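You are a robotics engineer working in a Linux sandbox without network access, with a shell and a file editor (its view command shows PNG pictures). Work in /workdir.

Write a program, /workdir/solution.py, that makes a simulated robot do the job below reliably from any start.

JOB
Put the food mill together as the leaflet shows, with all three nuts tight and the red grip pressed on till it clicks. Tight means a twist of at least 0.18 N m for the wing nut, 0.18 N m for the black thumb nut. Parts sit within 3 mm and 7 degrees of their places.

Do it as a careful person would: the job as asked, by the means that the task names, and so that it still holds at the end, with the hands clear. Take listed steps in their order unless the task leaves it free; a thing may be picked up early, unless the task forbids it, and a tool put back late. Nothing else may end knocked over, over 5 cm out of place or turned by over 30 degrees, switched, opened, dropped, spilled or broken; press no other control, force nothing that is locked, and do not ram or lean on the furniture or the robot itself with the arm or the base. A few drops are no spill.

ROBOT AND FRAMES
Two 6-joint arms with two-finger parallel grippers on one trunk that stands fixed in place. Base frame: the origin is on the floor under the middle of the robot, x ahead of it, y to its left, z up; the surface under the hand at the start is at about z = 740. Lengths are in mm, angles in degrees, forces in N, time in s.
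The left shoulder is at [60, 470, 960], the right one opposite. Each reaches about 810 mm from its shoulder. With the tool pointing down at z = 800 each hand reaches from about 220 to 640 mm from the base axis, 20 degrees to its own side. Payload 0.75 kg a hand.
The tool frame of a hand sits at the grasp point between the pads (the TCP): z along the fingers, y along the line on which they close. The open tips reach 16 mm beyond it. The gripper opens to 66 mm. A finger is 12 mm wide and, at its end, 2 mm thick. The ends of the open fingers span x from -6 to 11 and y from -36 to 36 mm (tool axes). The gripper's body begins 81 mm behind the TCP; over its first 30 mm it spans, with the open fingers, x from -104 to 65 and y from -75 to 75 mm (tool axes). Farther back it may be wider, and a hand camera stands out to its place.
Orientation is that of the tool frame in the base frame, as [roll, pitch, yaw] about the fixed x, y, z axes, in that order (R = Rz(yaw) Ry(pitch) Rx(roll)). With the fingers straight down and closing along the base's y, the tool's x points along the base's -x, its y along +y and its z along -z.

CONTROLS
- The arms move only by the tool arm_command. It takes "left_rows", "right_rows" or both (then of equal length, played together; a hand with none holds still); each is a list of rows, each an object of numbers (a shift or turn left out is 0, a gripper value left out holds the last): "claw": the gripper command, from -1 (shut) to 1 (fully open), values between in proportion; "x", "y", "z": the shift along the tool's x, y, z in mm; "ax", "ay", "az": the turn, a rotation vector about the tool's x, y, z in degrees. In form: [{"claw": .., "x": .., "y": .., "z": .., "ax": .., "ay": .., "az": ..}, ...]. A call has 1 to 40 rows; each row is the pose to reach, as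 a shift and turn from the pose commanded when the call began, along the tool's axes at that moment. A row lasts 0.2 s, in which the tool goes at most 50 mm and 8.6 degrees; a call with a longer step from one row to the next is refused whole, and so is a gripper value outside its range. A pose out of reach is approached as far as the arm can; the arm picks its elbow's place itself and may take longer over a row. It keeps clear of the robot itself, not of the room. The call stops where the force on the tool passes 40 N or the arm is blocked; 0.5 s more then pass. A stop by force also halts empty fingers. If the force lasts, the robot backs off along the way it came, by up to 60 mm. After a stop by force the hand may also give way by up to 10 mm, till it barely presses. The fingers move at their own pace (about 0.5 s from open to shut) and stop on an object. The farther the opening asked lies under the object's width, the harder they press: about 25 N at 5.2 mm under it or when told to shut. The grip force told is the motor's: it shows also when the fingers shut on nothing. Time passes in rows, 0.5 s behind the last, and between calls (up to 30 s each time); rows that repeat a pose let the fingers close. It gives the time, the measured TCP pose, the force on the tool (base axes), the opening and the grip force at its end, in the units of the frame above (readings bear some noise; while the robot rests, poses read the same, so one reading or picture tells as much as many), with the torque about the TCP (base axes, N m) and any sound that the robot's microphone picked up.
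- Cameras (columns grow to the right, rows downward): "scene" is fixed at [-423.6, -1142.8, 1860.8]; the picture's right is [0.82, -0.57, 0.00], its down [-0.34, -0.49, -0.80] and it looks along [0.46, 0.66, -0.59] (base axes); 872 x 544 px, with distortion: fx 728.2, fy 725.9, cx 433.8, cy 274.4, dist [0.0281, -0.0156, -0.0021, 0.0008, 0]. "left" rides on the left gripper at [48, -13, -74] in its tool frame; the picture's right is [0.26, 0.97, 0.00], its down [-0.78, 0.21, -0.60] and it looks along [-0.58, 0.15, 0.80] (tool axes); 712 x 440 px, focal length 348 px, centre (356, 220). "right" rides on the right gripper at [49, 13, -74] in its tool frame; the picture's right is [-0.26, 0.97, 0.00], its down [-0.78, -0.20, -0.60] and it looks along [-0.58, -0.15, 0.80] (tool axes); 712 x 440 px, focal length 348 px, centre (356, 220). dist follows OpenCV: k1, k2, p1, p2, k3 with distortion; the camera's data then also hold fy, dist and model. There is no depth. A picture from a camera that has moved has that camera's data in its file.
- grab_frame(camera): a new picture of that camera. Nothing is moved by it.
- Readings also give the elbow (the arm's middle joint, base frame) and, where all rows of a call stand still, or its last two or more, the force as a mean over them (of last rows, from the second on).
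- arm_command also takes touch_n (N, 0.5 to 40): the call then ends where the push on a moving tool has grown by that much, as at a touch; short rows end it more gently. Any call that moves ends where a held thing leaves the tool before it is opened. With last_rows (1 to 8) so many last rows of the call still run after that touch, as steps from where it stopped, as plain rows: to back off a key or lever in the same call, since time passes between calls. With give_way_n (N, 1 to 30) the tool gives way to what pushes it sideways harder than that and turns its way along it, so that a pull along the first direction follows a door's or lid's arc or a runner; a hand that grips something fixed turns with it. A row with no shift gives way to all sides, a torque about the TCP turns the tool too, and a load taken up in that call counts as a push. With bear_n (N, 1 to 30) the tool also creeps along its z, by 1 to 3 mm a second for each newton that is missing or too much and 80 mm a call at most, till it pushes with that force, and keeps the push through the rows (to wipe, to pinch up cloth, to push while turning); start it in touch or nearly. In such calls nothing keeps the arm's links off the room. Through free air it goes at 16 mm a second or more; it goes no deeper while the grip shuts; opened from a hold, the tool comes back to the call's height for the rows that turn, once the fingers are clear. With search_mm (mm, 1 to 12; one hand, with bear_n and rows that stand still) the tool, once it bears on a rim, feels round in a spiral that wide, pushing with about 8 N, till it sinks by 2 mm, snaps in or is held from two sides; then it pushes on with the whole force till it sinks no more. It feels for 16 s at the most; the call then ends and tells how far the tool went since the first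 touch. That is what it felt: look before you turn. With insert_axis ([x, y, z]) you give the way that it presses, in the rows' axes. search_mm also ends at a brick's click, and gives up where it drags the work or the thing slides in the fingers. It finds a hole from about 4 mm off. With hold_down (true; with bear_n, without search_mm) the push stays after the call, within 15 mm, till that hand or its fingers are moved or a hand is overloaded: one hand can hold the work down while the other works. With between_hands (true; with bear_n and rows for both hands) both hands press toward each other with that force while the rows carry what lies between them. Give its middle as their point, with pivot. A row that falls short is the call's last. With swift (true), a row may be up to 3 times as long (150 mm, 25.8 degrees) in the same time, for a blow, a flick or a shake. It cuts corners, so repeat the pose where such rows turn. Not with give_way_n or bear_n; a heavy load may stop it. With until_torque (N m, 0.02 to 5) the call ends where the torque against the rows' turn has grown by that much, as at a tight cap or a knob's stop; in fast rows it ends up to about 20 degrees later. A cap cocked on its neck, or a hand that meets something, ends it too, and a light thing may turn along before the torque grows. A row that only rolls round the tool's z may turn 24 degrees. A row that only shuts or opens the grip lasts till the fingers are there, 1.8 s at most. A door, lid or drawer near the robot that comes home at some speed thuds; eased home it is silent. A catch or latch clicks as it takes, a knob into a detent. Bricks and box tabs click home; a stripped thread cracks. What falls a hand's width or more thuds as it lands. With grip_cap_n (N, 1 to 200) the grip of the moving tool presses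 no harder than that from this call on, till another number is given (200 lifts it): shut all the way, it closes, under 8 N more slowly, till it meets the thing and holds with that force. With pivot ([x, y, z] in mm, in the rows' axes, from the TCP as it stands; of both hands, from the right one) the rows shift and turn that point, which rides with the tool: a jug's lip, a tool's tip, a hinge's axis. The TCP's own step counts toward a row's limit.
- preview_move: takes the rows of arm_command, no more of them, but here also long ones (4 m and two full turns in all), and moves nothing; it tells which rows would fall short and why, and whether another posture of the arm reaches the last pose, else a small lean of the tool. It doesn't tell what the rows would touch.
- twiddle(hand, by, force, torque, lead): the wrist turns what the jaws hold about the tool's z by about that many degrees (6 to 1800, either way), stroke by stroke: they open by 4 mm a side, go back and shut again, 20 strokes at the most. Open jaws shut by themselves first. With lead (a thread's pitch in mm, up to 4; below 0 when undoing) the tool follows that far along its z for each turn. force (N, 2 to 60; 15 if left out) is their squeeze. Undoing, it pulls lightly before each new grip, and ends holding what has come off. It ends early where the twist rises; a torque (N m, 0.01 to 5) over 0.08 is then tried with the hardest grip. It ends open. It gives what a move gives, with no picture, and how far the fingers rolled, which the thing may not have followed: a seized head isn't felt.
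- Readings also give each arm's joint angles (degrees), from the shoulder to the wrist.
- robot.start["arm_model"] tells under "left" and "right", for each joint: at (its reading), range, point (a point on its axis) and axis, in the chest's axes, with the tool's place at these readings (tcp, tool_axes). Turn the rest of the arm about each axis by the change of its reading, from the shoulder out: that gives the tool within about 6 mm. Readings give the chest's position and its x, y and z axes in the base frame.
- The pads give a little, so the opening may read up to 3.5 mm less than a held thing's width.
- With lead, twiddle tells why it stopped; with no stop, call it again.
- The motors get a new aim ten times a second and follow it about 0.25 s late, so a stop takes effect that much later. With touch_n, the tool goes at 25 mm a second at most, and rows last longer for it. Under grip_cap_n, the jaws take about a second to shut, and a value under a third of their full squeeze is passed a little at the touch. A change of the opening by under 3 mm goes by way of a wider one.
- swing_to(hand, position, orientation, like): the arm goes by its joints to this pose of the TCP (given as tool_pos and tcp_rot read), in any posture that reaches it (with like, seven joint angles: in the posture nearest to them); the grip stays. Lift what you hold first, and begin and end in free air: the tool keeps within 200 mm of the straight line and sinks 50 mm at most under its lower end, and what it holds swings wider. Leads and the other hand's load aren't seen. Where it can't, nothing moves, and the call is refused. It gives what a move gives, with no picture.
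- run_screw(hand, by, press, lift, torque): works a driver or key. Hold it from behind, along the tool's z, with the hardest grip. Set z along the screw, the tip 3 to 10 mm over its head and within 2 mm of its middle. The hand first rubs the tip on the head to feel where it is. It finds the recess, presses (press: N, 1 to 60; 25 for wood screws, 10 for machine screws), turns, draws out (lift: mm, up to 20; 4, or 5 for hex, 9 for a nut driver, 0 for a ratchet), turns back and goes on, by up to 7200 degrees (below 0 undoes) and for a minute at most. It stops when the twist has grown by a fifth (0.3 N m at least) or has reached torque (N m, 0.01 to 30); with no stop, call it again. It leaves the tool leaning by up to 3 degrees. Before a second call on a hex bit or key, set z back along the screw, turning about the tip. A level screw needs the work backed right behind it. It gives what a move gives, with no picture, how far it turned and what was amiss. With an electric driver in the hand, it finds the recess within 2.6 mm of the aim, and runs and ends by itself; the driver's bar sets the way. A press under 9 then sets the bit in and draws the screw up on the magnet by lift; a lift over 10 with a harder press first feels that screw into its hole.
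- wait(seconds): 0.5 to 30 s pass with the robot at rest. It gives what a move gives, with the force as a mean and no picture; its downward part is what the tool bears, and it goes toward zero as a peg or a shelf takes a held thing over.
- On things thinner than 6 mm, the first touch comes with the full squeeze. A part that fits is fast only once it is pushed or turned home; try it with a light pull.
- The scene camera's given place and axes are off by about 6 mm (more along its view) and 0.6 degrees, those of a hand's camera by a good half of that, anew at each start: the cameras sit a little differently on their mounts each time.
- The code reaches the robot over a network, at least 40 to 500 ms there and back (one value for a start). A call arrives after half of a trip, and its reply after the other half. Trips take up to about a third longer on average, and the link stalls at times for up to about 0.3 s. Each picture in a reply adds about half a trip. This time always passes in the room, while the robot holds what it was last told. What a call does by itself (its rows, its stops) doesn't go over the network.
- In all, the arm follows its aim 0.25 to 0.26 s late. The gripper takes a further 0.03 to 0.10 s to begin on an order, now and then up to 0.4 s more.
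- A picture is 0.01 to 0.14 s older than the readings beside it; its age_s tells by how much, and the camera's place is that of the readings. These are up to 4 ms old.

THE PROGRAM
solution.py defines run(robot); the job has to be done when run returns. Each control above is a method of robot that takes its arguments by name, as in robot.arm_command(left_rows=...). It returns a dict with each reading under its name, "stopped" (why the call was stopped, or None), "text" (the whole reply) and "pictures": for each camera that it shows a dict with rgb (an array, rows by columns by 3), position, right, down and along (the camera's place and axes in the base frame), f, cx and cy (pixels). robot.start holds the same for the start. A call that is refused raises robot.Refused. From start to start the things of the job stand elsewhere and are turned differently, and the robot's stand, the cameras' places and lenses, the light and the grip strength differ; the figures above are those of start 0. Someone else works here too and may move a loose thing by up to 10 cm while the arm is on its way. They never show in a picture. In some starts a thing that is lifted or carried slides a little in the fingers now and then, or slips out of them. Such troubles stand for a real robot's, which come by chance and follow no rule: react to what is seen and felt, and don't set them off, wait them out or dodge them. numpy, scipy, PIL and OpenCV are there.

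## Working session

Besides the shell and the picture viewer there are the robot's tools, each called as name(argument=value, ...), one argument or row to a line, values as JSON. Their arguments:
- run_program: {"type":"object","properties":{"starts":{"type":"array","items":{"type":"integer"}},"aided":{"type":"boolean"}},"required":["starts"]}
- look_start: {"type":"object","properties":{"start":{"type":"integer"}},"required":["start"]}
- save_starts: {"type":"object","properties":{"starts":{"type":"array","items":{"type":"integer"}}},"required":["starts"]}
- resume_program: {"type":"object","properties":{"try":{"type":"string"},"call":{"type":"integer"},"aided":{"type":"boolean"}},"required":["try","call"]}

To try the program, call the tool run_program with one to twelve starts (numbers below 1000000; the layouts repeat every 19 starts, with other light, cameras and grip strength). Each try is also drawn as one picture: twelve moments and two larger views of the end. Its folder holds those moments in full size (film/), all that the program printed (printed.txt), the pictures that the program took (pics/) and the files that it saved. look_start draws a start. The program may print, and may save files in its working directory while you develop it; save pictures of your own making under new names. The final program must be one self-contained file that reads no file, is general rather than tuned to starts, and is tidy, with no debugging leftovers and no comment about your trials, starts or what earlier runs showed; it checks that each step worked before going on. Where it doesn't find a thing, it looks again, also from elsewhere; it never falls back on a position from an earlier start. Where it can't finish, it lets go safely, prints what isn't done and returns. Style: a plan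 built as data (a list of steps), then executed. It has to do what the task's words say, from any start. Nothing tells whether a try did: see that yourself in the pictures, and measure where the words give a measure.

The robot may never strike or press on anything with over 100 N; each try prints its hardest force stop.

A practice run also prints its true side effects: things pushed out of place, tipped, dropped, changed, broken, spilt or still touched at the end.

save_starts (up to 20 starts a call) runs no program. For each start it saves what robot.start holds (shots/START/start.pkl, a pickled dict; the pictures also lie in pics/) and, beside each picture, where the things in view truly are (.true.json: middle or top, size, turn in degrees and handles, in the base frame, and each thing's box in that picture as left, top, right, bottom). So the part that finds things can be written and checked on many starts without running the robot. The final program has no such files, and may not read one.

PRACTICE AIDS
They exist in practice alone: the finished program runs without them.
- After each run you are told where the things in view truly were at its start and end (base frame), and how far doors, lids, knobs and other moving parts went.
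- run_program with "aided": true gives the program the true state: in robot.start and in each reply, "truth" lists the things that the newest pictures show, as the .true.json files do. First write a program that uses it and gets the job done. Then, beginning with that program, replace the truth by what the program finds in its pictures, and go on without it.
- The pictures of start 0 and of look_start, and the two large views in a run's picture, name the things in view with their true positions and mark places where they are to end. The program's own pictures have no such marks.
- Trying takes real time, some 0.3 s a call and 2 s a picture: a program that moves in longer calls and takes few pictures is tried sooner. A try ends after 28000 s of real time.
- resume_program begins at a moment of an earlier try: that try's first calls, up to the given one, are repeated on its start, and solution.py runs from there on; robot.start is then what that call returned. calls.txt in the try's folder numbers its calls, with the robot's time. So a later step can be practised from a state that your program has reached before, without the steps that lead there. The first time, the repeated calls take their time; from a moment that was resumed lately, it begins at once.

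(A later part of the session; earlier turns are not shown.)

```bash
cd /workdir && cat src/c_vision.py src/h_plan.py
```

```text
# ---------------------------------------------------------------- pictures

Outline = namedtuple("Outline", "points pixels normals lengths")
Fit = namedtuple("Fit", "pose share length")
SLOPE_UNIT = 4096


def sampled(image, pixels):
    pixels = pixels.astype(np.float32)
    return cv2.remap(image, pixels[..., 0], pixels[..., 1], cv2.INTER_LINEAR, borderMode=cv2.BORDER_REPLICATE)


def grown(mask, pixels):
    kernel = cv2.getStructuringElement(cv2.MORPH_ELLIPSE, (2 * abs(pixels) + 1,) * 2)
    return (cv2.dilate if pixels > 0 else cv2.erode)(mask.astype(np.uint8), kernel) > 0


class View:
    """A picture of a hand camera, with the arm's readings at that moment."""

    def __init__(self, picture, arm):
        self.rgb, self.arm, self.joints, self.opening = picture["rgb"], arm, arm.joints(), arm.opening
        self.focal, self.centre = picture["f"], np.array([picture["cx"], picture["cy"]]) - 0.5
        if "dist" in picture:
            old, new = (np.array([[self.focal, 0, self.centre[0]], [0, fy, self.centre[1]], Z])
                        for fy in (picture.get("fy", self.focal), self.focal))
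            self.rgb = cv2.undistort(self.rgb, old, np.array(picture["dist"], float), None, new)
        colours = self.colours(0.6)
        self.slopes = [np.int16(cv2.Sobel(colours, -1, *order, scale=SLOPE_UNIT / 8)) for order in ((1, 0), (0, 1))]
        self.slack = np.zeros(6)
        self.edge_maps = {}
        self.place()

    def colours(self, blur=1.0):
        """Brightness, warmth (red over blue) and the lack of green, all as logarithms."""
        light = cv2.log(cv2.GaussianBlur(self.rgb.astype(np.float32), (0, 0), blur) + 25)
        return cv2.transform(light, np.array([[1 / 3, 1 / 3, 1 / 3], [1, 0, -1], [0.5, -1, 0.5]]))

    @cached_property
    def red(self):
        _, warmth, magenta = cv2.split(self.colours())
        return warmth / 2 + magenta > 0.6

    @cached_property
    def grounds(self):
        """Where the picture shows bare wood, and where a blue board (the floor is blue too, but dark)."""
        brightness, warmth, _ = cv2.split(self.colours())
        wood = (warmth > 0.33) & ~self.red
        level = np.median(brightness[wood]) if wood.any() else 5.3
        return grown(wood, -1), grown((warmth < -0.22) & (brightness - warmth / 2 > level - 0.3), -2)

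    @cached_property
    def borders(self):
        wood, board = self.grounds
        return cv2.GaussianBlur(np.uint8(255) * (grown(wood, 4) & grown(board, 5)), (0, 0), 2)

    def place(self):
        """Takes over the arm's newest calibration."""
        self.tool = nudged(self.arm.tool_at(self.joints), self.slack)
        self.camera = self.tool @ self.arm.mount()
        self.eye = self.camera[:3, 3]
        self.masked = grown(self.silhouette(fingers(self.tool, self.opening)), 3)

    def move(self, change):
        self.slack = difference(change @ self.tool, self.arm.tool_at(self.joints))
        self.place()

    def project(self, points):
        local = (points - self.eye) @ self.camera[:3, :3]
        return local[..., :2] / np.maximum(local[..., 2:], 2) * self.focal + self.centre

    def scale(self, point):
        """Pixels to a millimetre at that point."""
        return self.focal / max((point - self.eye) @ self.camera[:3, 2], 50)

    def silhouette(self, things):
        mask = np.zeros(self.rgb.shape[:2], np.uint8)
        for shape, pose in things:
            for solid in shape.solids:
                pixels = self.project(apply(pose, solid.corners)).clip(-8000, 8000)
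                cv2.fillConvexPoly(mask, cv2.convexHull(np.rint(pixels * 4).astype(np.int32)), 1, shift=2)
        return mask > 0

    def cover(self, things):
        """Keeps what these things cover out of all further fits."""
        self.masked = self.masked | grown(self.silhouette(things), 2)

    def shows(self, points, past_fingers=True):
        pixels = np.rint(self.project(points)).astype(int)
        shown = ((pixels > 2) & (pixels < np.array(self.rgb.shape[1::-1]) - 3)).all(-1)
        shown &= (points - self.eye) @ self.camera[:3, 2] > 15
        if past_fingers:
            shown[shown] = ~self.masked[pixels[shown][:, 1], pixels[shown][:, 0]]
        return shown

    def outline(self, shape, pose, others=(), past_fingers=True):
        """The edges of a shape that this picture should show."""
        index = shape.visible(apply(inverse(pose), self.eye))
        index = index[self.shows(apply(pose, shape.points[index]), past_fingers)]
        points = apply(pose, shape.points[index])
        free = ~hidden(points, self.eye, others)
        index, points = index[free], points[free]
        pixels = self.project(points)
        along = self.project(points + shape.steps[index] @ pose[:3, :3].T) - pixels
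        return Outline(points, pixels, unit(along)[:, ::-1] * (1, -1), np.linalg.norm(along, axis=1))

    def seek_border(self, outline, reach):
        """For each outline point: how far along its normal a board borders on wood, and how clearly."""
        steps = np.arange(-2.5 * reach, 2.5 * reach, 1.5)
        clear = sampled(self.borders, outline.pixels[:, None] + steps[:, None] * outline.normals[:, None]) / 255
        best = (clear * np.exp(-steps ** 2 / (2 * reach ** 2))).argmax(1)
        return steps[best], clear[np.arange(len(best)), best]

    def seek_edge(self, outline, reach):
        """For each outline point: how far along its normal the best edge lies, and how clear that is."""
        steps = np.linspace(-1, 1, 2 * int(np.ceil(5 * min(reach, 8) + 2)) + 1) * (2.5 * reach + 1)
        normals = np.float32(outline.normals[:, None] / SLOPE_UNIT)
        pixels = outline.pixels[:, None] + steps[:, None] * outline.normals[:, None]
        dx, dy = (sampled(slope, pixels) for slope in self.slopes)
        across = np.linalg.norm(dx * normals[..., :1] + dy * normals[..., 1:], axis=-1)
        lengthwise = np.linalg.norm(dx * normals[..., 1:] - dy * normals[..., :1], axis=-1)
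        strength = np.maximum(across - lengthwise, 0)[:, 1:-1] ** 2
        across = cv2.GaussianBlur(across, (5, 1), 0.9)
        before, here, after = across[:, :-2], across[:, 1:-1], across[:, 2:]
        clear = ((here >= before) & (here > after)) * strength / (strength + (0.025 + 0.004 * reach) ** 2)
        best = (clear * np.exp(-steps[1:-1] ** 2 / (2 * reach ** 2))).argmax(1)
        at = np.arange(len(best)), best
        fine = (before[at] - after[at]) / np.minimum(before[at] - 2 * here[at] + after[at], -1e-9) / 2
        return steps[best + 1] + fine.clip(-1, 1) * (steps[1] - steps[0]), clear[at]

    def measure(self, outline, origin, reach, by_colour=False):
        """Normal equations for a small move of the outline about origin, with its length and matched length."""
        if len(outline.points) < 3:
            return np.zeros((6, 6)), np.zeros(6), np.zeros(2)
        miss, clear = (self.seek_border if by_colour else self.seek_edge)(outline, reach)
        weight = clear * np.minimum(outline.lengths, 6) / (3 * reach ** 2) / (1 + (miss / (0.6 * reach)) ** 2) ** 2
        local = (outline.points - self.eye) @ self.camera[:3, :3]
        slope = np.c_[outline.normals, -(outline.normals * local[:, :2]).sum(1) / local[:, 2]]
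        slope = slope * self.focal / local[:, 2:] @ self.camera[:3, :3].T
        slope = np.hstack([slope, np.cross(outline.points - origin, slope)])
        matched = outline.lengths @ (clear * np.exp(-(miss / np.maximum(1.2, 0.4 * self.focal / local[:, 2])) ** 4))
        return slope.T @ (slope * weight[:, None]), slope.T @ (weight * miss), np.array([outline.lengths.sum(), matched])

    def edge_map(self, blur):
        """Edge strength by direction, spread by some pixels: for trying many poses quickly."""
        if blur not in self.edge_maps:
            dx, dy = (np.float32(slope) / SLOPE_UNIT for slope in self.slopes)
            xx, xy, yy = (cv2.transform(term, np.ones((1, 3))) for term in (dx * dx, dx * dy, dy * dy))
            maps = []
            for angle in np.arange(8) * np.pi / 4:
                leaning = float(np.cos(angle)) * (xx - yy) + float(2 * np.sin(angle)) * xy
                across, lengthwise = (cv2.sqrt(abs(xx + yy + way * leaning) / 2) for way in (1, -1))
                strength = np.maximum(across - 1.3 * lengthwise, 0) ** 2
                strength = cv2.dilate(np.uint8(255 * strength / (strength + 0.04 ** 2)) * ~self.masked, np.ones((blur, blur)))
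                maps.append(cv2.GaussianBlur(strength, (0, 0), blur / 2.5))
            self.edge_maps = {blur: np.array(maps)}
        return self.edge_maps[blur]

    def support(self, outline, shifts, edges):
        """For each shift of the outline: how long it shows, and how much of that lies on the edges of an edge map."""
        every = slice(None, None, len(outline.points) // 70 + 1)
        bins = np.rint(np.arctan2(outline.normals[every, 1], outline.normals[every, 0]) / (np.pi / 8)).astype(int) % 8
        x, y, depth = (np.float32(self.camera[:3, :3].T @ (outline.points[every] - self.eye).T)[:, None]
                       + np.float32(self.camera[:3, :3].T @ shifts.T)[..., None])
        height, width = self.masked.shape
        scale = np.float32(self.focal) / np.maximum(depth, 2)
        column, row = ((value * scale + np.float32(middle + 0.5)).clip(0, size - 1).astype(np.int32)
                       for value, middle, size in zip((x, y), self.centre, (width, height)))
        found = edges.take(np.int32(bins) * height * width + row * width + column)
        lengths = np.float32(outline.lengths[every] * every.step)
        return np.c_[np.float32(found > 0) @ lengths, np.float32(found) @ lengths / 255]


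def hidden(points, eye, others):
    covered = np.zeros(len(points), bool)
    for shape, pose in others:
        back = inverse(pose)
        covered |= shape.hides(apply(back, points), apply(back, eye), 0.5)
    return covered


def in_the_way(view, point, radius, others):
    """Those of the others that may hide a ball of that radius."""
    ray = view.eye - point

    def distance(middle):
        return np.linalg.norm(point + np.clip((middle - point) @ ray / (ray @ ray), 0, 1) * ray - middle)

    return [(shape, pose) for shape, pose in others if distance(apply(pose, shape.middle)) < radius + shape.radius]


def share(tally):
    """The part of an outline that was found; little is made of a short one."""
    return tally[..., 1] / (tally[..., 0] + 30)


def align(views, shape, pose, doubt, within, others=(), axes=np.eye(3), riders=()):
    """Fits a shape, and the riders that move with it, to the pictures, from a pose that is off by about `within` mm.

    doubt, given along `axes`, tells how freely it may shift and turn about its middle.
    """
    start = centre = pose @ frame(shape.middle)
    members = [(member, inverse(start) @ place) for member, place in [(shape, pose), *riders]]
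    covers = [in_the_way(view, start[:3, 3], shape.radius + 3 * within, others) for view in views]
    prior = np.kron(np.eye(2), axes) @ np.diag(doubt ** -2.0) @ np.kron(np.eye(2), axes.T)
    for mm in [*np.geomspace(within, 0.35, 3 + int(2 * np.log(within / 0.35))), 0.35]:
        normal, pull, tally = prior, -prior @ difference(centre, start), np.zeros(2)
        placed = [(member, centre @ local) for member, local in members]
        for (view, cover), k in product(zip(views, covers), range(len(placed))):
            outline = view.outline(*placed[k], cover + placed[:k] + placed[k + 1:])
            scale = view.scale(outline.points.mean(0)) if len(outline.points) else 1
            matrix, vector, counts = view.measure(outline, centre[:3, 3], max(1.2, mm * scale))
            normal, pull, tally = normal + matrix, pull + vector, tally + counts
        centre = nudged(centre, np.linalg.solve(normal, pull))
    return Fit(centre @ members[0][1], share(tally), tally[0])


def grid(half, step, heights=(0,)):
    line = np.arange(-(half // step), half // step + 1) * step
    return np.array([(x, y, z) for x in line for y in line for z in heights], float)


def scan(views, shape, poses, shifts, step, keep, others=()):
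    """The most promising of these poses, each at its best shift. The shifts lie `step` mm apart."""
    scores = np.zeros((len(poses), len(shifts), 2))
    middle = apply(poses[0], shape.middle) + shifts.mean(0)
    for view in views:
        blur = int(np.clip(step * view.scale(middle), 3, 13)) | 1
        cover = [(other, pose) for other, pose in others if hidden(middle + grid(30, 10), view.eye, [(other, pose)]).any()]
        shown = np.pad(~(view.masked | view.silhouette(cover))[1:-1, 1:-1], 1)
        edges = np.maximum(view.edge_map(blur), 1) * shown
        for score, pose in zip(scores, poses):
            score += view.support(view.outline(shape, pose, past_fingers=False), shifts, edges)
    scores = scores[..., 1] / (scores[..., 0] + 30 + 0.2 * scores[..., 0].max())
    return [frame(shifts[scores[k].argmax()]) @ poses[k] for k in np.argsort(-scores.max(1))[:keep]]


def best_fit(fits, lead=0.0):
    """The best of the fits; the first has a lead over the others."""
    return max(fits, key=lambda fit: fit.share + lead * (fit is fits[0]))


# ---------------------------------------------------------------- choosing grasps and places

Grasp = namedtuple("Grasp", "cost hold pitch pose")
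Choice = namedtuple("Choice", "cost index opening")
Way = namedtuple("Way", "cost arm hold start grasp opening target release")
APPROACH, LIFT, HOVER = 35.0, 15.0, 7.0
SPOTS = np.array([frame((x, y, 0)) for x, y in product(range(275, 640, 25), range(-525, 526, 25))])


@cache
def grasps(kind):
    """The tool poses, in the part's frame, at which the fingers can shut on it."""
    found, part = [], [(SHAPES[kind], np.eye(4))]
    for rank, hold in enumerate(KINDS[kind].holds):
        for pitch, beyond in product(range(-175, 176, 7), (8, 5, 3, 2, 1)):
            pose = shift(z=hold.height) @ turn(Z, hold.yaw) @ pointing(0, pitch) @ shift(x=-2.5, z=beyond - 16)
            if (all(clearance(hand(turn(Z, spin) @ pose, hold.width + 4), part, 1) > 0.7 for spin in (0, 180))
                    and clearance(fingers(pose @ shift(z=-2.5), hold.width - 4), part, 1) < 0):
                found.append(Grasp(rank + min(abs(pitch) / 35, 1.5) ** 2 + 1.2 / beyond, hold, pitch, pose))
    return found


class Planner:
    """Works out how one part can be moved among the other things; with the mill at `mill`, if that is given."""

    def __init__(self, bench, part, mill=None):
        self.bench, self.part = bench, part
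        self.grounds, self.others = [TABLE] + bench.boards(), bench.uprights(part)
        if mill is not None:
            self.others = bench.uprights(part, *bench.mill()) + [(bench.hopper.shape, mill), (WHOLE_MILL, mill)]
        self.floors = cv2.erode(heights(bench.boards()), np.ones((3, 3)))
        self.floors[CELLS[..., 0] < STAND_X] = STAND_Z
        self.tops = heights(bench.boards() + self.others)

    def costs(self, arm, tools, lift=LIFT):
        """What it roughly costs to have the tool at each of these poses, back along its axis, and higher by lift."""
        costs, free = np.full(len(tools), np.inf), np.flatnonzero(tools[:, 2, 2] < 0.6)
        for points, under, margin in ((HAND_CORNERS, self.floors, 0.6), (PALM_POINTS, self.tops, 0)):
            points = carried(tools[free], points)
            free = free[(points[..., 2] > at_cells(under, points) + margin).all(1)]
        if len(free):
            tools = tools[free]
            poses = np.vstack([tools, tools @ shift(z=-APPROACH), shift(z=lift) @ tools])
            costs[free] = arm.strain(poses).reshape(3, -1).max(0) + 1 + tools[:, 2, 2] + self.bench.dislike(tools)
        return costs

    def roomiest(self, tools, costs, width, lift=LIFT):
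        """Of these tool poses, the cheapest at which the hand has room to open, shut and back off."""
        best, others = None, self.others + [ROOM]
        for index, (extra, opening) in product(cheapest(costs, 12), ((0, width + 16), (0.8, width + 8))):
            tool, cost = tools[index], costs[index] + extra
            opened = hand(tool, opening)
            if best and best.cost <= cost or clearance(opened + fingers(tool, width + 2), self.grounds, 1) < 0.6:
                continue
            gap = clearance(opened, others, clearance(fingers(tool, width - 3), others, 5) + 1)
            for part in (0.5, 1):
                for pose in (tool @ shift(z=-part * APPROACH), shift(z=part * lift) @ tool):
                    gap = clearance(hand(pose, opening), others, gap) if gap > 1.5 else gap
            if gap > 1.5 and not (best and best.cost < cost + (6 - gap) / 4):
                best = Choice(cost + (6 - gap) / 4, index, opening)
        return best

    def takes(self, pose):
        """For each arm and grasp that reach the part at that pose: the grasp from every side, and what each side costs."""
        part = self.part
        starts = [pose] + [pose @ shift(z=2 * part.shape.middle[2]) @ DOWN] * (part.kind in ("sleeve", "bar"))
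        for arm, start, grasp in product(self.bench.arms, starts, grasps(part.kind)):
            sides = spins(grasp.hold.step) @ grasp.pose
            costs = grasp.cost + self.costs(arm, start @ sides) + self.bench.whim(len(sides))
            if np.isfinite(costs.min()):
                yield arm, start, grasp.hold, sides, costs

    def can_take(self):
        return any(self.roomiest(start @ sides, costs, hold.width) for _, start, hold, sides, costs in self.takes(self.part.pose))

    def carry(self, pose, targets, extras=0.0, lift=LIFT):
        """The best way to take the part from that pose and bring it to one of the targets with one hand, or None."""
        best, rough = None, [(costs.min() + (self.costs(arm, targets @ sides[costs.argmin()], lift) + extras).min(),
                              arm, start, hold, sides, costs) for arm, start, hold, sides, costs in self.takes(pose)]
        for bound, arm, start, hold, sides, costs in sorted(rough, key=lambda entry: entry[0]):
            if bound > (best.cost - 0.5 if best else 60):
                break
            take = self.roomiest(start @ sides, costs, hold.width)
            if take:
                tools = targets @ sides[take.index]
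                put = self.roomiest(tools, self.costs(arm, tools, lift) + extras, hold.width, lift)
                if put and not (best and best.cost < take.cost + put.cost):
                    best = Way(take.cost + put.cost, arm, hold, start, sides[take.index], take.opening,
                               targets[put.index], put.opening)
        return best

    def resting_places(self, rest, keep_off=False):
        """The poses in which the part may be set down in that attitude, and what each costs."""
        shape, on_board = self.part.shape, footprint(self.bench.boards())
        level = np.maximum(distance_from(on_board), distance_from(~on_board))
        room = distance_from(~self.bench.top | keep_off | footprint(self.others))
        poses = (SPOTS[:, None] @ spins(30) @ grounded(shape, rest)).reshape(-1, 4, 4)
        poses[:, 2, 3] += at_cells(self.floors, poses[:, :3, 3])
        points = carried(poses, shape.cloud[::len(shape.cloud) // 60 + 1])
        free = at_cells(room, points).min(1)
        usable = (at_cells(level, points).min(1) > 10) & (free > 16)
        return poses[usable], (50 - free[usable]).clip(0) / 20

    def onward_costs(self, rest, poses, seats, lift):
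        """Roughly what it would cost to bring the part from each of these poses, all in that attitude, to its seat."""
        best, lying = np.full(len(poses), 25.0), grounded(self.part.shape, rest)
        deepest = {(grasp.hold, grasp.pitch, spin): grasp for grasp in grasps(self.part.kind)[::-1]
                   for spin in range(0, 360, max(grasp.hold.step, 90))
                   if apply(lying @ turn(Z, spin) @ grasp.pose, HAND_CORNERS)[:, 2].min() > 0.7}
        for arm, ((_, _, spin), grasp) in product(self.bench.arms, deepest.items()):
            side = turn(Z, spin) @ grasp.pose
            end = self.costs(arm, seats @ side, lift).min()
            if tilt(rest) > 1:
                end = min(end, 9 if abs(grasp.pitch) < KINDS[self.part.kind].tips_up + 50 else 9 + abs(grasp.pitch) / 15)
            if np.isfinite(end):
                best = np.minimum(best, grasp.cost + end + self.costs(arm, poses @ side))
        return best

    def relay(self, seats=None, lift=LIFT, keep_off=False):
        """The best way to set the part down elsewhere: off the `keep_off` CELLS, or where it is easier to bring to its seat."""
        part, options = self.part, []
        for extra, rest, settles in ways_to_rest(part):
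            if any(option.cost < extra + 8 for option in options):
                break
            poses, costs = self.resting_places(rest, keep_off)
            if not len(poses) or self.carry(part.pose, poses[::7]) is None:
                continue
            lying = poses @ inverse(grounded(part.shape, rest)) @ grounded(part.shape, settles)
            onward = 0 * costs if seats is None else self.onward_costs(settles, lying, seats, lift)
            costs = extra + costs + onward + np.linalg.norm(poses[:, :2, 3] - part.pose[:2, 3], axis=1) / 400
            for _ in range(5):
                good = cheapest(costs + self.bench.random.uniform(0, 6, len(costs)), 500)
                way = self.carry(part.pose, poses[good], costs[good]) if len(good) else None
                if way is None:
                    break
                apart = np.linalg.norm(poses - way.target, axis=(1, 2))
                following = seats is None or self.carry(lying[apart.argmin()], seats, lift=lift)
                options.append(way if following else way._replace(cost=way.cost + 8))
                if following:
                    break
                costs[apart < 30] = np.inf
        return min(options, key=lambda option: option.cost, default=None)


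def grounded(shape, rest):
    """The shape in that attitude, with its middle over the origin and its lowest point level with it."""
    return shift(*-apply(rest, shape.middle)[:2], -apply(rest, shape.corners)[:, 2].min()) @ rest


def ways_to_rest(part):
    """How a part may be set down: the cost, the attitude in which it is let go, and the one in which it comes to rest."""
    kind, now = KINDS[part.kind], tilt(DOWN if part.pose is None else part.pose)
    for slant in range(0, kind.tips_up + 1, 12):
        yield (slant > 0) + slant / 12, turn(X, slant), np.eye(4)
    for slant, spin in kind.rests[1:]:
        rest = turn(X, slant) @ turn(Z, spin)
        if slant < now + 15:
            yield 5, rest, rest
        if slant < now - 45 and kind.period < 360:
            yield 6, turn(X, 20) @ rest, rest


FEET = np.array([(85 * x, 85 * y, 0) for x in (-1, 1) for y in (-1, 1)])
HANDLE = np.linspace((100, 0, 0), (175, 0, 0), 4)


def slid(pose, steps):
    """The pose after each of these steps on the table (x, y and degrees)."""
    angles = np.radians(steps[..., 2]) + np.arctan2(pose[1, 0], pose[0, 0])
    poses = np.zeros((*angles.shape, 4, 4)) + stood(pose)
    poses[..., :2, 3] += steps[..., :2]
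    poses[..., :2, :2] = np.moveaxis([[np.cos(angles), -np.sin(angles)], [np.sin(angles), np.cos(angles)]], (0, 1), (-2, -1))
    return poses


def upright_strain(arm, points):
    tools = np.zeros((len(points), 4, 4)) + pointing(-40 * arm.side)
    tools[:, :3, 3] = points
    return arm.strain(tools)


def slides(bench, steps):
    """The hopper's paths for these steps; whether its feet keep to bare table; and, by part, whether it is in the way."""
    def nears(points, marked, limit):
        room = at_cells(distance_from(marked), points)
        return (room < np.minimum(room[:, :1] - 2, limit)).any((1, 2))

    paths, moving = slid(bench.hopper.pose, steps[:, None] * np.linspace(0, 1, 13)[:, None]), steps.any(1)
    feet, handles, blocked = carried(paths, FEET), carried(paths, HANDLE), {}
    uneven = ~bench.top | footprint(bench.boards())
    free = ~nears(feet, uneven, 16) & ((at_cells(distance_from(uneven), feet[:, -1]).min(1) >= 16) | ~moving)
    for part in bench.loose():
        if part.pose is not None:
            marked, top = footprint(scenery([part])), apply(part.pose, part.shape.corners)[:, 2].max() - TABLE_Z
            blocked[part] = (nears(feet, marked, 18) | nears(handles, marked, 24 * (top > 85))
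                             | nears(paths[..., None, :3, 3], marked, min(45 + 0.75 * top, 125) * (top > 34)))
    return paths, free, blocked


def reach_cost(arm, points):
    """What it costs to lean the hand as far as it must to reach these points."""
    beyond = np.linalg.norm(points[:, :2] - shoulder(arm.side)[:2], axis=1) - 570
    return (beyond.clip(0, 170) / 115) ** 2


def plan_hopper(bench, reluctance, shunned):
    """Where the hands can work on the hopper: the first stretch of the way there, the place, and the parts in the way.

    reluctance is what it costs to move it at all; it is kept away from the shunned poses.
    """
    ranges = range(-220, 141, 10), range(-160, 161, 10), range(-90, 91, 10)
    steps = np.array(list(product(*ranges)), float)
    goals, moved = slid(bench.hopper.pose, steps), np.hypot(*steps[:, :2].T)
    costs = steps.any(1) * (2 + moved / 140 + abs(steps[:, 2]) / 70 + 0.5 * ((moved > 45) | (abs(steps[:, 2]) > 25)))
    centres, *studs = carried(goals, np.array([(0, 0, 170), (0, STUD_Y, 165), (0, -STUD_Y, 165)])).swapaxes(0, 1)
    for points in (centres, *studs):
        costs += 1.5 * np.minimum(*(upright_strain(arm, points) for arm in bench.arms))
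    for part in bench.loose():
        if part.pose is not None:
            arm = bench.nearest(part.middle)
            costs += 0.5 * sum(reach_cost(arm, points) for points in (studs if part.kind == "wing nut" else [centres]))
            costs += (200 - np.linalg.norm(centres[:, :2] - part.middle[:2], axis=1)).clip(0, 70) / 35
            if part.kind == "bar":
                costs += 0.5 * np.min([arm.strain(goals @ shift(z=160) @ pointing(yaw, pitch) @ shift(z=-14)) + (pitch / 35) ** 2
                                       for yaw in (90, -90) for pitch in range(0, 29, 7)], axis=0).clip(None, 12)
    nearby = gaussian_filter(costs.clip(None, 25).reshape(*map(len, ranges)), (0.5, 0.5, 0.35)).ravel()
    costs = np.where(steps.any(1), np.maximum(costs, nearby) + reluctance, costs)
    for pose in shunned:
        costs[(abs(goals - pose)[:, :2] < (0.35, 0.35, 1, 30)).all((1, 2))] += 20
    order = cheapest(costs, 6000)
    paths, free, blocked = slides(bench, steps[order])
    moving = steps[order].any(1)
    costs = np.where(free, costs[order] + 2 * sum(blocked.values()) + moving * bench.whim(len(order)) / 2, np.inf)
    for best in cheapest(costs, 40):
        for path in (paths[best], paths[best, :9], paths[best, :6]) if moving[best] else [paths[best, :1]]:
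            if len(path) == 1 or plan_drag(bench, path):
                return path, paths[best, -1], [part for part in blocked if blocked[part][best]]
    raise Trouble("there is no place for the hopper within reach")


def plan_parking(bench, part):
    """A path for the hopper that leaves a hand room to take the part."""
    steps = np.array(list(product(range(-150, 151, 30), range(-120, 121, 30), range(-60, 61, 30))), float)
    paths, free, blocked = slides(bench, steps)
    apart = np.linalg.norm(paths[:, -1, :2, 3] - part.middle[:2], axis=1)
    costs = np.hypot(*steps[:, :2].T) / 80 + abs(steps[:, 2]) / 50 + (260 - apart).clip(0) / 25 + bench.whim(len(steps))
    for path in paths[cheapest(np.where(free & ~np.any(list(blocked.values()), axis=0), costs, np.inf), 40)]:
        if plan_drag(bench, path) and Planner(bench, part, path[-1]).can_take():
            return path
    raise Trouble(f"no hand can take the {part.name} as it lies")


def plan_drag(bench, path):
    """The arm, and its grasp on the rim, that slide the hopper along the path; or None."""
    options, mill = [], bench.mill()
    for arm, angle, flip in product(bench.arms, (30, 45, 60, 120, 135, 150, 180, 210, 225, 240, 300, 315, 330), (90, -90)):
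        grasp = turn(Z, angle) @ shift(x=91, z=105) @ turn(Y, 33) @ pointing(flip)
        tools = np.vstack([path[:1] @ grasp @ shift(z=-50), path @ grasp, path[-1:] @ grasp @ shift(z=-50)])
        options.append((arm.strain(tools).max() + bench.whim(1)[0], arm, grasp, tools))
    for cost, arm, grasp, tools in sorted(options, key=lambda option: option[0]):
        if (np.isfinite(cost) and steady([arm.joints_for(tool) for tool in tools])
                and all(clearance(hand(tool, 40), bench.obstacles(*mill), 10) >= 10 for tool in tools)
                and all(clearance(hand(tool, 40), scenery(mill, [bench.hopper]) + [ROOM], 4) >= 4 for tool in tools[:2])):
            return arm, grasp
    return None


def plan_post(bench, arm, turning):
    """A pose of the shut hand in the way of the crank, clear of the other hand as it turns at `turning`; or None."""
    choices = np.array(list(product(range(0, 360, 10), range(-60, 61, 15), (78, 70), (0, 180))))
    tools = np.array([stood(bench.hopper.pose) @ turn(Z, angle) @ shift(x=54, z=136) @ pointing(180 + skew, pitch)
                      @ turn(Z, flip) @ shift(x=-2.5, z=-16) for angle, skew, pitch, flip in choices])
    costs = (np.maximum(arm.strain(tools), arm.strain(shift(z=60) @ tools)) + (choices[:, 1] / 50) ** 2
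             + (78 - choices[:, 2]) / 10 + choices[:, 3] / 180 + bench.whim(len(tools)))
    for tool in tools[cheapest(costs, 400)]:
        if (clearance(hand(tool, 0), [(TURNING_HAND, turning)], 8) >= 8
                and all(clearance(hand(shift(z=z) @ tool, 0), bench.obstacles(), 6) >= 6 for z in (0, 20, 40))):
            return tool
    return None
```

```bash
cd /workdir && cat dev/lastlook.py dev/loc.py dev/rv.py dev/ed.py; cat src/a_geometry.py
```

```text
import sys,time,re; sys.path.insert(0,'/workdir/dev')
from rv import *
from off import par
def f(run):
    have=sorted({int(f[:4]) for f in os.listdir(rdir(run)+'/ov')}); out=[]; rnd=np.random.default_rng(len(have))
    for n,l in lines(run,r'\] take '):
        name=re.search(r'take (.*?) (left|right) cost',l)[1]
        ks=[h for h in have if h>n]
        if not ks: continue
        b,v,held,d=rbench(run,ks[0]); part=b.things[name]
        if part.pose is None: continue
        p0=part.pose; res=[]
        for sh in (0,rnd.choice([-1,1])*rnd.uniform(12,100)) if part.kind in('bar','crank') else (0,):
            part.pose=p0@shift(x=sh)
            try: last_look(b,part,v); res.append((sh,'ok'))
            except Trouble: res.append((sh,'moved'))
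        out.append((run,ks[0],part.kind,res))
    return out
if __name__=='__main__':
    R=sum(par(f,sorted(os.path.basename(p) for p in glob.glob('/workdir/runs/'+sys.argv[1]))),[])
    print(len(R),'alarms',[(r[0],r[1],r[2]) for r in R if r[3][0][1]!='ok'])
    print('missed',[(r[0][2:],r[1],r[2],round(r[3][1][0])) for r in R if len(r[3])>1 and r[3][1][1]=='ok'],'of',sum(len(r[3])>1 for r in R))
# loc.py 'RUNS' [kinds] : replay of Bench.locate against the truth
import sys,time,re; sys.path.insert(0,'/workdir/dev')
from rv import *
from off import par
import mill
NM = {'disc': 'disc', 'paddle': 'paddle', 'bar': 'bridge', 'crank': 'mill crank', 'grip': 'grip', 'sleeve': 'sleeve', 'thumb nut': 'thumb', 'wing nut': 'wing'}
def cases(pat):
    for run in sorted(os.path.basename(p) for p in glob.glob('/workdir/runs/'+pat)):
        for n,l in lines(run,r'\] locate '):
            yield run,n,re.search(r'locate (.*?) \[',l)[1]
def setup(c):
    run,n,name=c; b,views,d=pair(run,n); part=b.things[name]
    b.views_of=lambda *a: views
    def search(p): raise Trouble('search')
    b.search=search
    return b,views,d,part
def err(part,pose,d):
    T=[t for t in d['truth'] if NM[part.kind] in t['name']]
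    if not T: return np.full(3,np.nan),np.nan
    c=apply(pose,part.shape.middle); t=min(T,key=lambda t:np.linalg.norm(t['centre']-c))
    a,e=t['tilt'],tilt(pose)
    if part.kind in('bar','sleeve'): a,e=min(a,180-a),min(e,180-e)
    return c-t['centre'],e-a
def f(c):
    b,views,d,part=setup(c); t=time.process_time()
    if part.pose is None: return c,None
    try: b.locate(part)
    except Trouble: return c,None
    sh=align(views,part.shape,part.pose,spread(0.01,0.01),0.5,b.scenery(part)).share
    return c,(part.pose,sh,*err(part,part.pose,d),time.process_time()-t)
if __name__=='__main__':
    C=[c for c in cases(sys.argv[1]) if len(sys.argv)<4 or any(k in c[2] for k in sys.argv[3].split(','))]
    R=dict(par(f,C)); pickle.dump(R,open(f'/tmp/loc_{sys.argv[2]}.pkl','wb'))
    old=pickle.load(open('/tmp/loc_old.pkl','rb'))
    s=lambda r:'None' if r is None else f'{r[1]:.2f} z{r[2][2]:+.1f} t{r[3]:+.0f}'
    for c,r in R.items():
        o=old.get(c)
        if r is None or abs(r[2][2])>3 or abs(r[3])>7 or (o is not None and (abs(o[1]-r[1])>.08 or abs(o[2][2]-r[2][2])>2)) or o is None: print(c[0][2:],c[1],c[2],s(o),'->',s(r))
    g=[r for r in R.values() if r is not None]; print(len(g),'mean share %.3f'%np.mean([r[1] for r in g]),'rms z %.2f'%np.sqrt(np.nanmean([r[2][2]**2 for r in g])),'cpu %.1f'%np.mean([r[4] for r in g]))
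# replay of views recorded by trace.py
import sys,glob,pickle
sys.path.insert(0,'/workdir/dev')
from load import *
import load
np.set_printoptions(precision=2,suppress=True,linewidth=200)
class FakeArm:
    def __init__(s,d): s.d=d; s.opening=d['opening']; s.name=d['arm']; s.side=SIDES[s.name]
    def joints(s): return s.d['joints']
    def tool_at(s,j): return s.d['tool']
    def mount(s): return inverse(s.d['tool'])@s.d['camera']
def rdir(run): return glob.glob(f'/workdir/runs/{run}')[0]
def rview(run,n):
    d=pickle.load(open(f'{rdir(run)}/ov/{n:04d}.pkl','rb'))
    v=View(dict(rgb=cv2.imdecode(d['rgb'],1),f=d['focal'],cx=d['centre'][0]+.5,cy=d['centre'][1]+.5),FakeArm(d))
    return v,d
def rbench(run,n):
    v,d=rview(run,n)
    b=Bench.__new__(Bench)
    kinds = {"left board": "board", "right board": "board", "peg": "peg", "leaflet": "leaflet", "hopper": "hopper", **PARTS}
    st=max((pickle.load(open(f,'rb')) for f in glob.glob(rdir(run)+'/state*.pkl')),key=lambda s:s['n'] if s['n']<=n else -1)
    b.things={k:Thing(k,kind,d['things'][k],None,st['things'][k][1]) for k,kind in kinds.items()}
    b.hopper=b.things['hopper']; b.top=st['top']; b.failures=0; b.shunned=[]; b.random=np.random.default_rng(0)
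    a=v.arm; a.load=None; held=[]
    if d['load']:
        a.load=b.things[d['load'][0]]; a.grip,a.taken=d['load'][1:3]; held=[(a.load.shape,v.tool@a.grip)]
        a.hold=min(KINDS[a.load.kind].holds,key=lambda h:abs(h.width-a.opening))
    b.arms=[a]
    return b,v,held,d
def dd(a,b): d=difference(a,b); return np.r_[d[:3],np.degrees(d[3:])]
def draw(v,items,sc=2):
    im=cv2.resize(v.rgb,None,fx=sc,fy=sc,interpolation=cv2.INTER_CUBIC)
    for i,(sh,p) in enumerate(items):
        for x,y in (v.outline(sh,p,items[:i]+items[i+1:]).pixels*sc+(sc-1)/2).clip(-50,5000): cv2.circle(im,(int(x*4),int(y*4)),3,(0,255,0),-1,cv2.LINE_AA,2)
    return im
import os
def pair(run,last):
    prev=max(int(f[:4]) for f in os.listdir(rdir(run)+'/ov') if int(f[:4])<last)
    b,v,held,d=rbench(run,last); return b,[rview(run,prev)[0],v],d
def lines(run,pat):
    import re
    return [(int(l[1:5]),l) for l in open(rdir(run)+'/trace.txt') if re.search(pat,l)]
def fbench(run,n):
    "a bench with real Arm objects; the other arm parked"
    b,v,held,d=rbench(run,n)
    st=max((pickle.load(open(f,'rb')) for f in glob.glob(rdir(run)+'/state*.pkl')),key=lambda s:s['n'] if s['n']<=n else -1)
    class L: pass
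    link=L(); link.reading={}; link.clicked=False; arms=[]
    for name,s in zip(SIDES,st['arms']):
        a=Arm.__new__(Arm); a.link,a.name,a.side=link,name,SIDES[name]; a.errors,a.aim,a.adrift,a.given_mount=s; a.load=a.hold=a.origin=a.taken=a.grip=None
        q=d['joints'] if name==d['arm'] else a.joints_for(frame((270,480*a.side,1080))@DOWN)
        T=forward(a.side,q)[0]
        link.reading.update({f'{name}_tool_pos':T[:3,3],f'{name}_tcp_rot':Rotation.from_matrix(T[:3,:3]).as_euler('xyz',degrees=True),f'{name}_opening':d['opening'] if name==d['arm'] else 66})
        if name==d['arm']:
            me=a
            if v.arm.load: a.load,a.hold,a.grip,a.taken=v.arm.load,v.arm.hold,v.arm.grip,v.arm.taken
        arms.append(a)
    b.arms,b.link=arms,link
    return b,me,v

def sub(f,a,b,n=1):
    f='/workdir/src/'+f+'.py' if '/' not in f else f
    s=open(f).read(); assert s.count(a)>=1,(f,a); assert n!=1 or s.count(a)==1,(f,a,s.count(a)); open(f,'w').write(s.replace(a,b))
def fn(f,name,new,indent=''):
    import re
    f='/workdir/src/'+f+'.py'
    s=open(f).read()
    m=re.search(r'^%sdef %s\(.*?(?=^\n+%s\S|^\n+\S|\Z)'%(indent,name,indent),s,re.S|re.M); assert m,name
    open(f,'w').write(s[:m.start()]+new.strip('\n')+'\n'+s[m.end():] if new else s[:m.start()]+s[m.end():].lstrip('\n'))
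"""Puts the food mill together.

The parts are found by fitting their outlines to the pictures of the two hand cameras. The same
fits calibrate the arms, whose readings are some degrees off. PLAN, at the end, lists the steps.
"""
import re
from collections import namedtuple
from dataclasses import dataclass
from functools import cache, cached_property
from itertools import product

import cv2
import numpy as np
from scipy.ndimage import gaussian_filter
from scipy.optimize import least_squares
from scipy.spatial import ConvexHull
from scipy.spatial.distance import cdist
from scipy.spatial.transform import Rotation

TABLE_Z = 740.0
SIDES = {"left": 1, "right": -1}
X, Y, Z = np.eye(3)


class Trouble(Exception):
    """A step, or one attempt at it, did not work."""


class Slipped(Trouble):
    """What a hand held has left it."""


class Lost(Trouble):
    """A search has not found a part."""


# ---------------------------------------------------------------- poses (4 x 4 matrices; mm)

def unit(v):
    return v / np.maximum(np.linalg.norm(v, axis=-1, keepdims=True), 1e-12)


def rotation(vector):
    return cv2.Rodrigues(np.asarray(vector, float))[0]


def rotation_vector(matrix):
    return Rotation.from_matrix(matrix[:3, :3]).as_rotvec()


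def frame(place=(0, 0, 0), axes=None):
    pose = np.eye(4)
    pose[:3, 3] = place
    if axes is not None:
        pose[:3, :3] = axes
    return pose


def shift(x=0.0, y=0.0, z=0.0):
    return frame((x, y, z))


def turn(axis, degrees):
    return frame(axes=rotation(axis * np.radians(degrees)))


def inverse(pose):
    return np.linalg.inv(pose)


def apply(pose, points):
    return np.asarray(points, float) @ pose[:3, :3].T + pose[:3, 3]


def carried(poses, points):
    """The points, placed by each of a stack of poses."""
    return points @ poses[..., :3, :3].swapaxes(-1, -2) + poses[..., None, :3, 3]


def nudged(pose, step):
    """The pose shifted by step[:3] and turned about its own origin by step[3:] (outer axes)."""
    return frame(pose[:3, 3] + step[:3], rotation(step[3:]) @ pose[:3, :3])


def difference(pose, start):
    return np.r_[pose[:3, 3] - start[:3, 3], rotation_vector(pose[:3, :3] @ start[:3, :3].T)]


def lever(arm):
    """Carries a small shift and turn over to a point that lies `arm` farther on."""
    matrix = np.eye(6)
    matrix[:3, 3:] = np.cross(arm, np.eye(3))
    return matrix


def spread(mm, degrees):
    return np.r_[np.broadcast_to(mm, 3), np.radians(np.broadcast_to(degrees, 3))]


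def angle_between(a, b):
    return np.degrees(np.arccos(np.clip(unit(a) @ unit(b), -1, 1)))


def tilt(pose):
    return angle_between(pose[:3, 2], Z)


def heading(vector):
    return np.degrees(np.arctan2(vector[1], vector[0]))


def wrapped(degrees, period=360):
    return (degrees + period / 2) % period - period / 2


@cache
def spins(step):
    return np.array([turn(Z, yaw) for yaw in range(0, 360, step)])


DOWN = turn(Y, 180)


def pointing(yaw, pitch=0.0):
    """Tool axes: fingers down, then leaning by pitch towards yaw, with the camera behind them."""
    return turn(Z, yaw) @ turn(Y, -pitch) @ DOWN


# ---------------------------------------------------------------- the arms' kinematics

ELBOW_OFFSET, UPPER_ARM, FOREARM, HAND = 59.55, 300.0, 300.0, 199.8
JOINT_RANGE = np.radians([[-170, -100, 35, -168, 13, -172], [170, 67, 170, 168, 122, 172]])
EASY_RANGE = np.radians([[-150, -85, 52, -130, 30, -150], [150, 55, 150, 130, 110, 150]])


def shoulder(side):
    return np.array([60.0, 470.0 * side, 960.0])


def forward(side, q):
    """The tool's pose, and a point on and the axis of each joint."""
    links = ((0, 0, 0), (0, 0, 0), (ELBOW_OFFSET, 0, UPPER_ARM), (0, 0, 0), (0, 0, FOREARM), (0, 0, 0))
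    place, axes, points, directions = shoulder(side), np.eye(3), [], []
    for link, axis, angle in zip(links, (-side * Z, Y, Y, -side * Z, Y, -side * Z), q):
        place = place + axes @ link
        points.append(place)
        directions.append(axes @ axis)
        axes = axes @ rotation(axis * angle)
    return frame(place + HAND * axes[:, 2], axes), np.array(points), np.array(directions)


def backward(side, tool):
    """Joint angles (elbow up) for a pose of the tool, or for a stack of poses; the nearest if out of reach."""
    x, y, z = np.moveaxis(tool[..., :3, 3] - HAND * tool[..., :3, 2] - shoulder(side), -1, 0)
    upper, crook = np.hypot(ELBOW_OFFSET, UPPER_ARM), np.arctan2(ELBOW_OFFSET, UPPER_ARM)
    bend = np.arccos(np.clip((x * x + y * y + z * z - upper ** 2 - FOREARM ** 2) / (2 * upper * FOREARM), -1, 1))
    swing = np.arctan2(y, x)
    slope = np.arctan2(np.hypot(x, y), z) - np.arctan2(FOREARM * np.sin(bend), upper + FOREARM * np.cos(bend)) + bend
    x, y, z = np.moveaxis(tool[..., :3, :3], (-2, -1), (0, 1))
    out, across = x * np.cos(swing) + y * np.sin(swing), y * np.cos(swing) - x * np.sin(swing)
    under, along = out * np.cos(slope) - z * np.sin(slope), out * np.sin(slope) + z * np.cos(slope)
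    return np.stack([-side * swing, slope - bend - crook, bend + crook, -side * np.arctan2(across[2], under[2]),
                     np.arccos(np.clip(along[2], -1, 1)), -side * np.arctan2(along[1], -along[0])], -1)


def jacobian(place, points, directions):
    return np.vstack([np.cross(directions, place - points).T, directions.T])


def weight_torques(tool, points, directions):
    """Roughly what the arm's own weight asks of each joint (N m)."""
    masses = ((2, 0.8, (points[1] + points[2]) / 2), (3, 0.8, (points[2] + points[4]) / 2),
              (6, 1.0, points[4] + 80 * tool[:3, 2]))
    return sum((np.arange(6) < upto) * -9.81e-3 * kg * jacobian(at, points, directions)[2] for upto, kg, at in masses)
```

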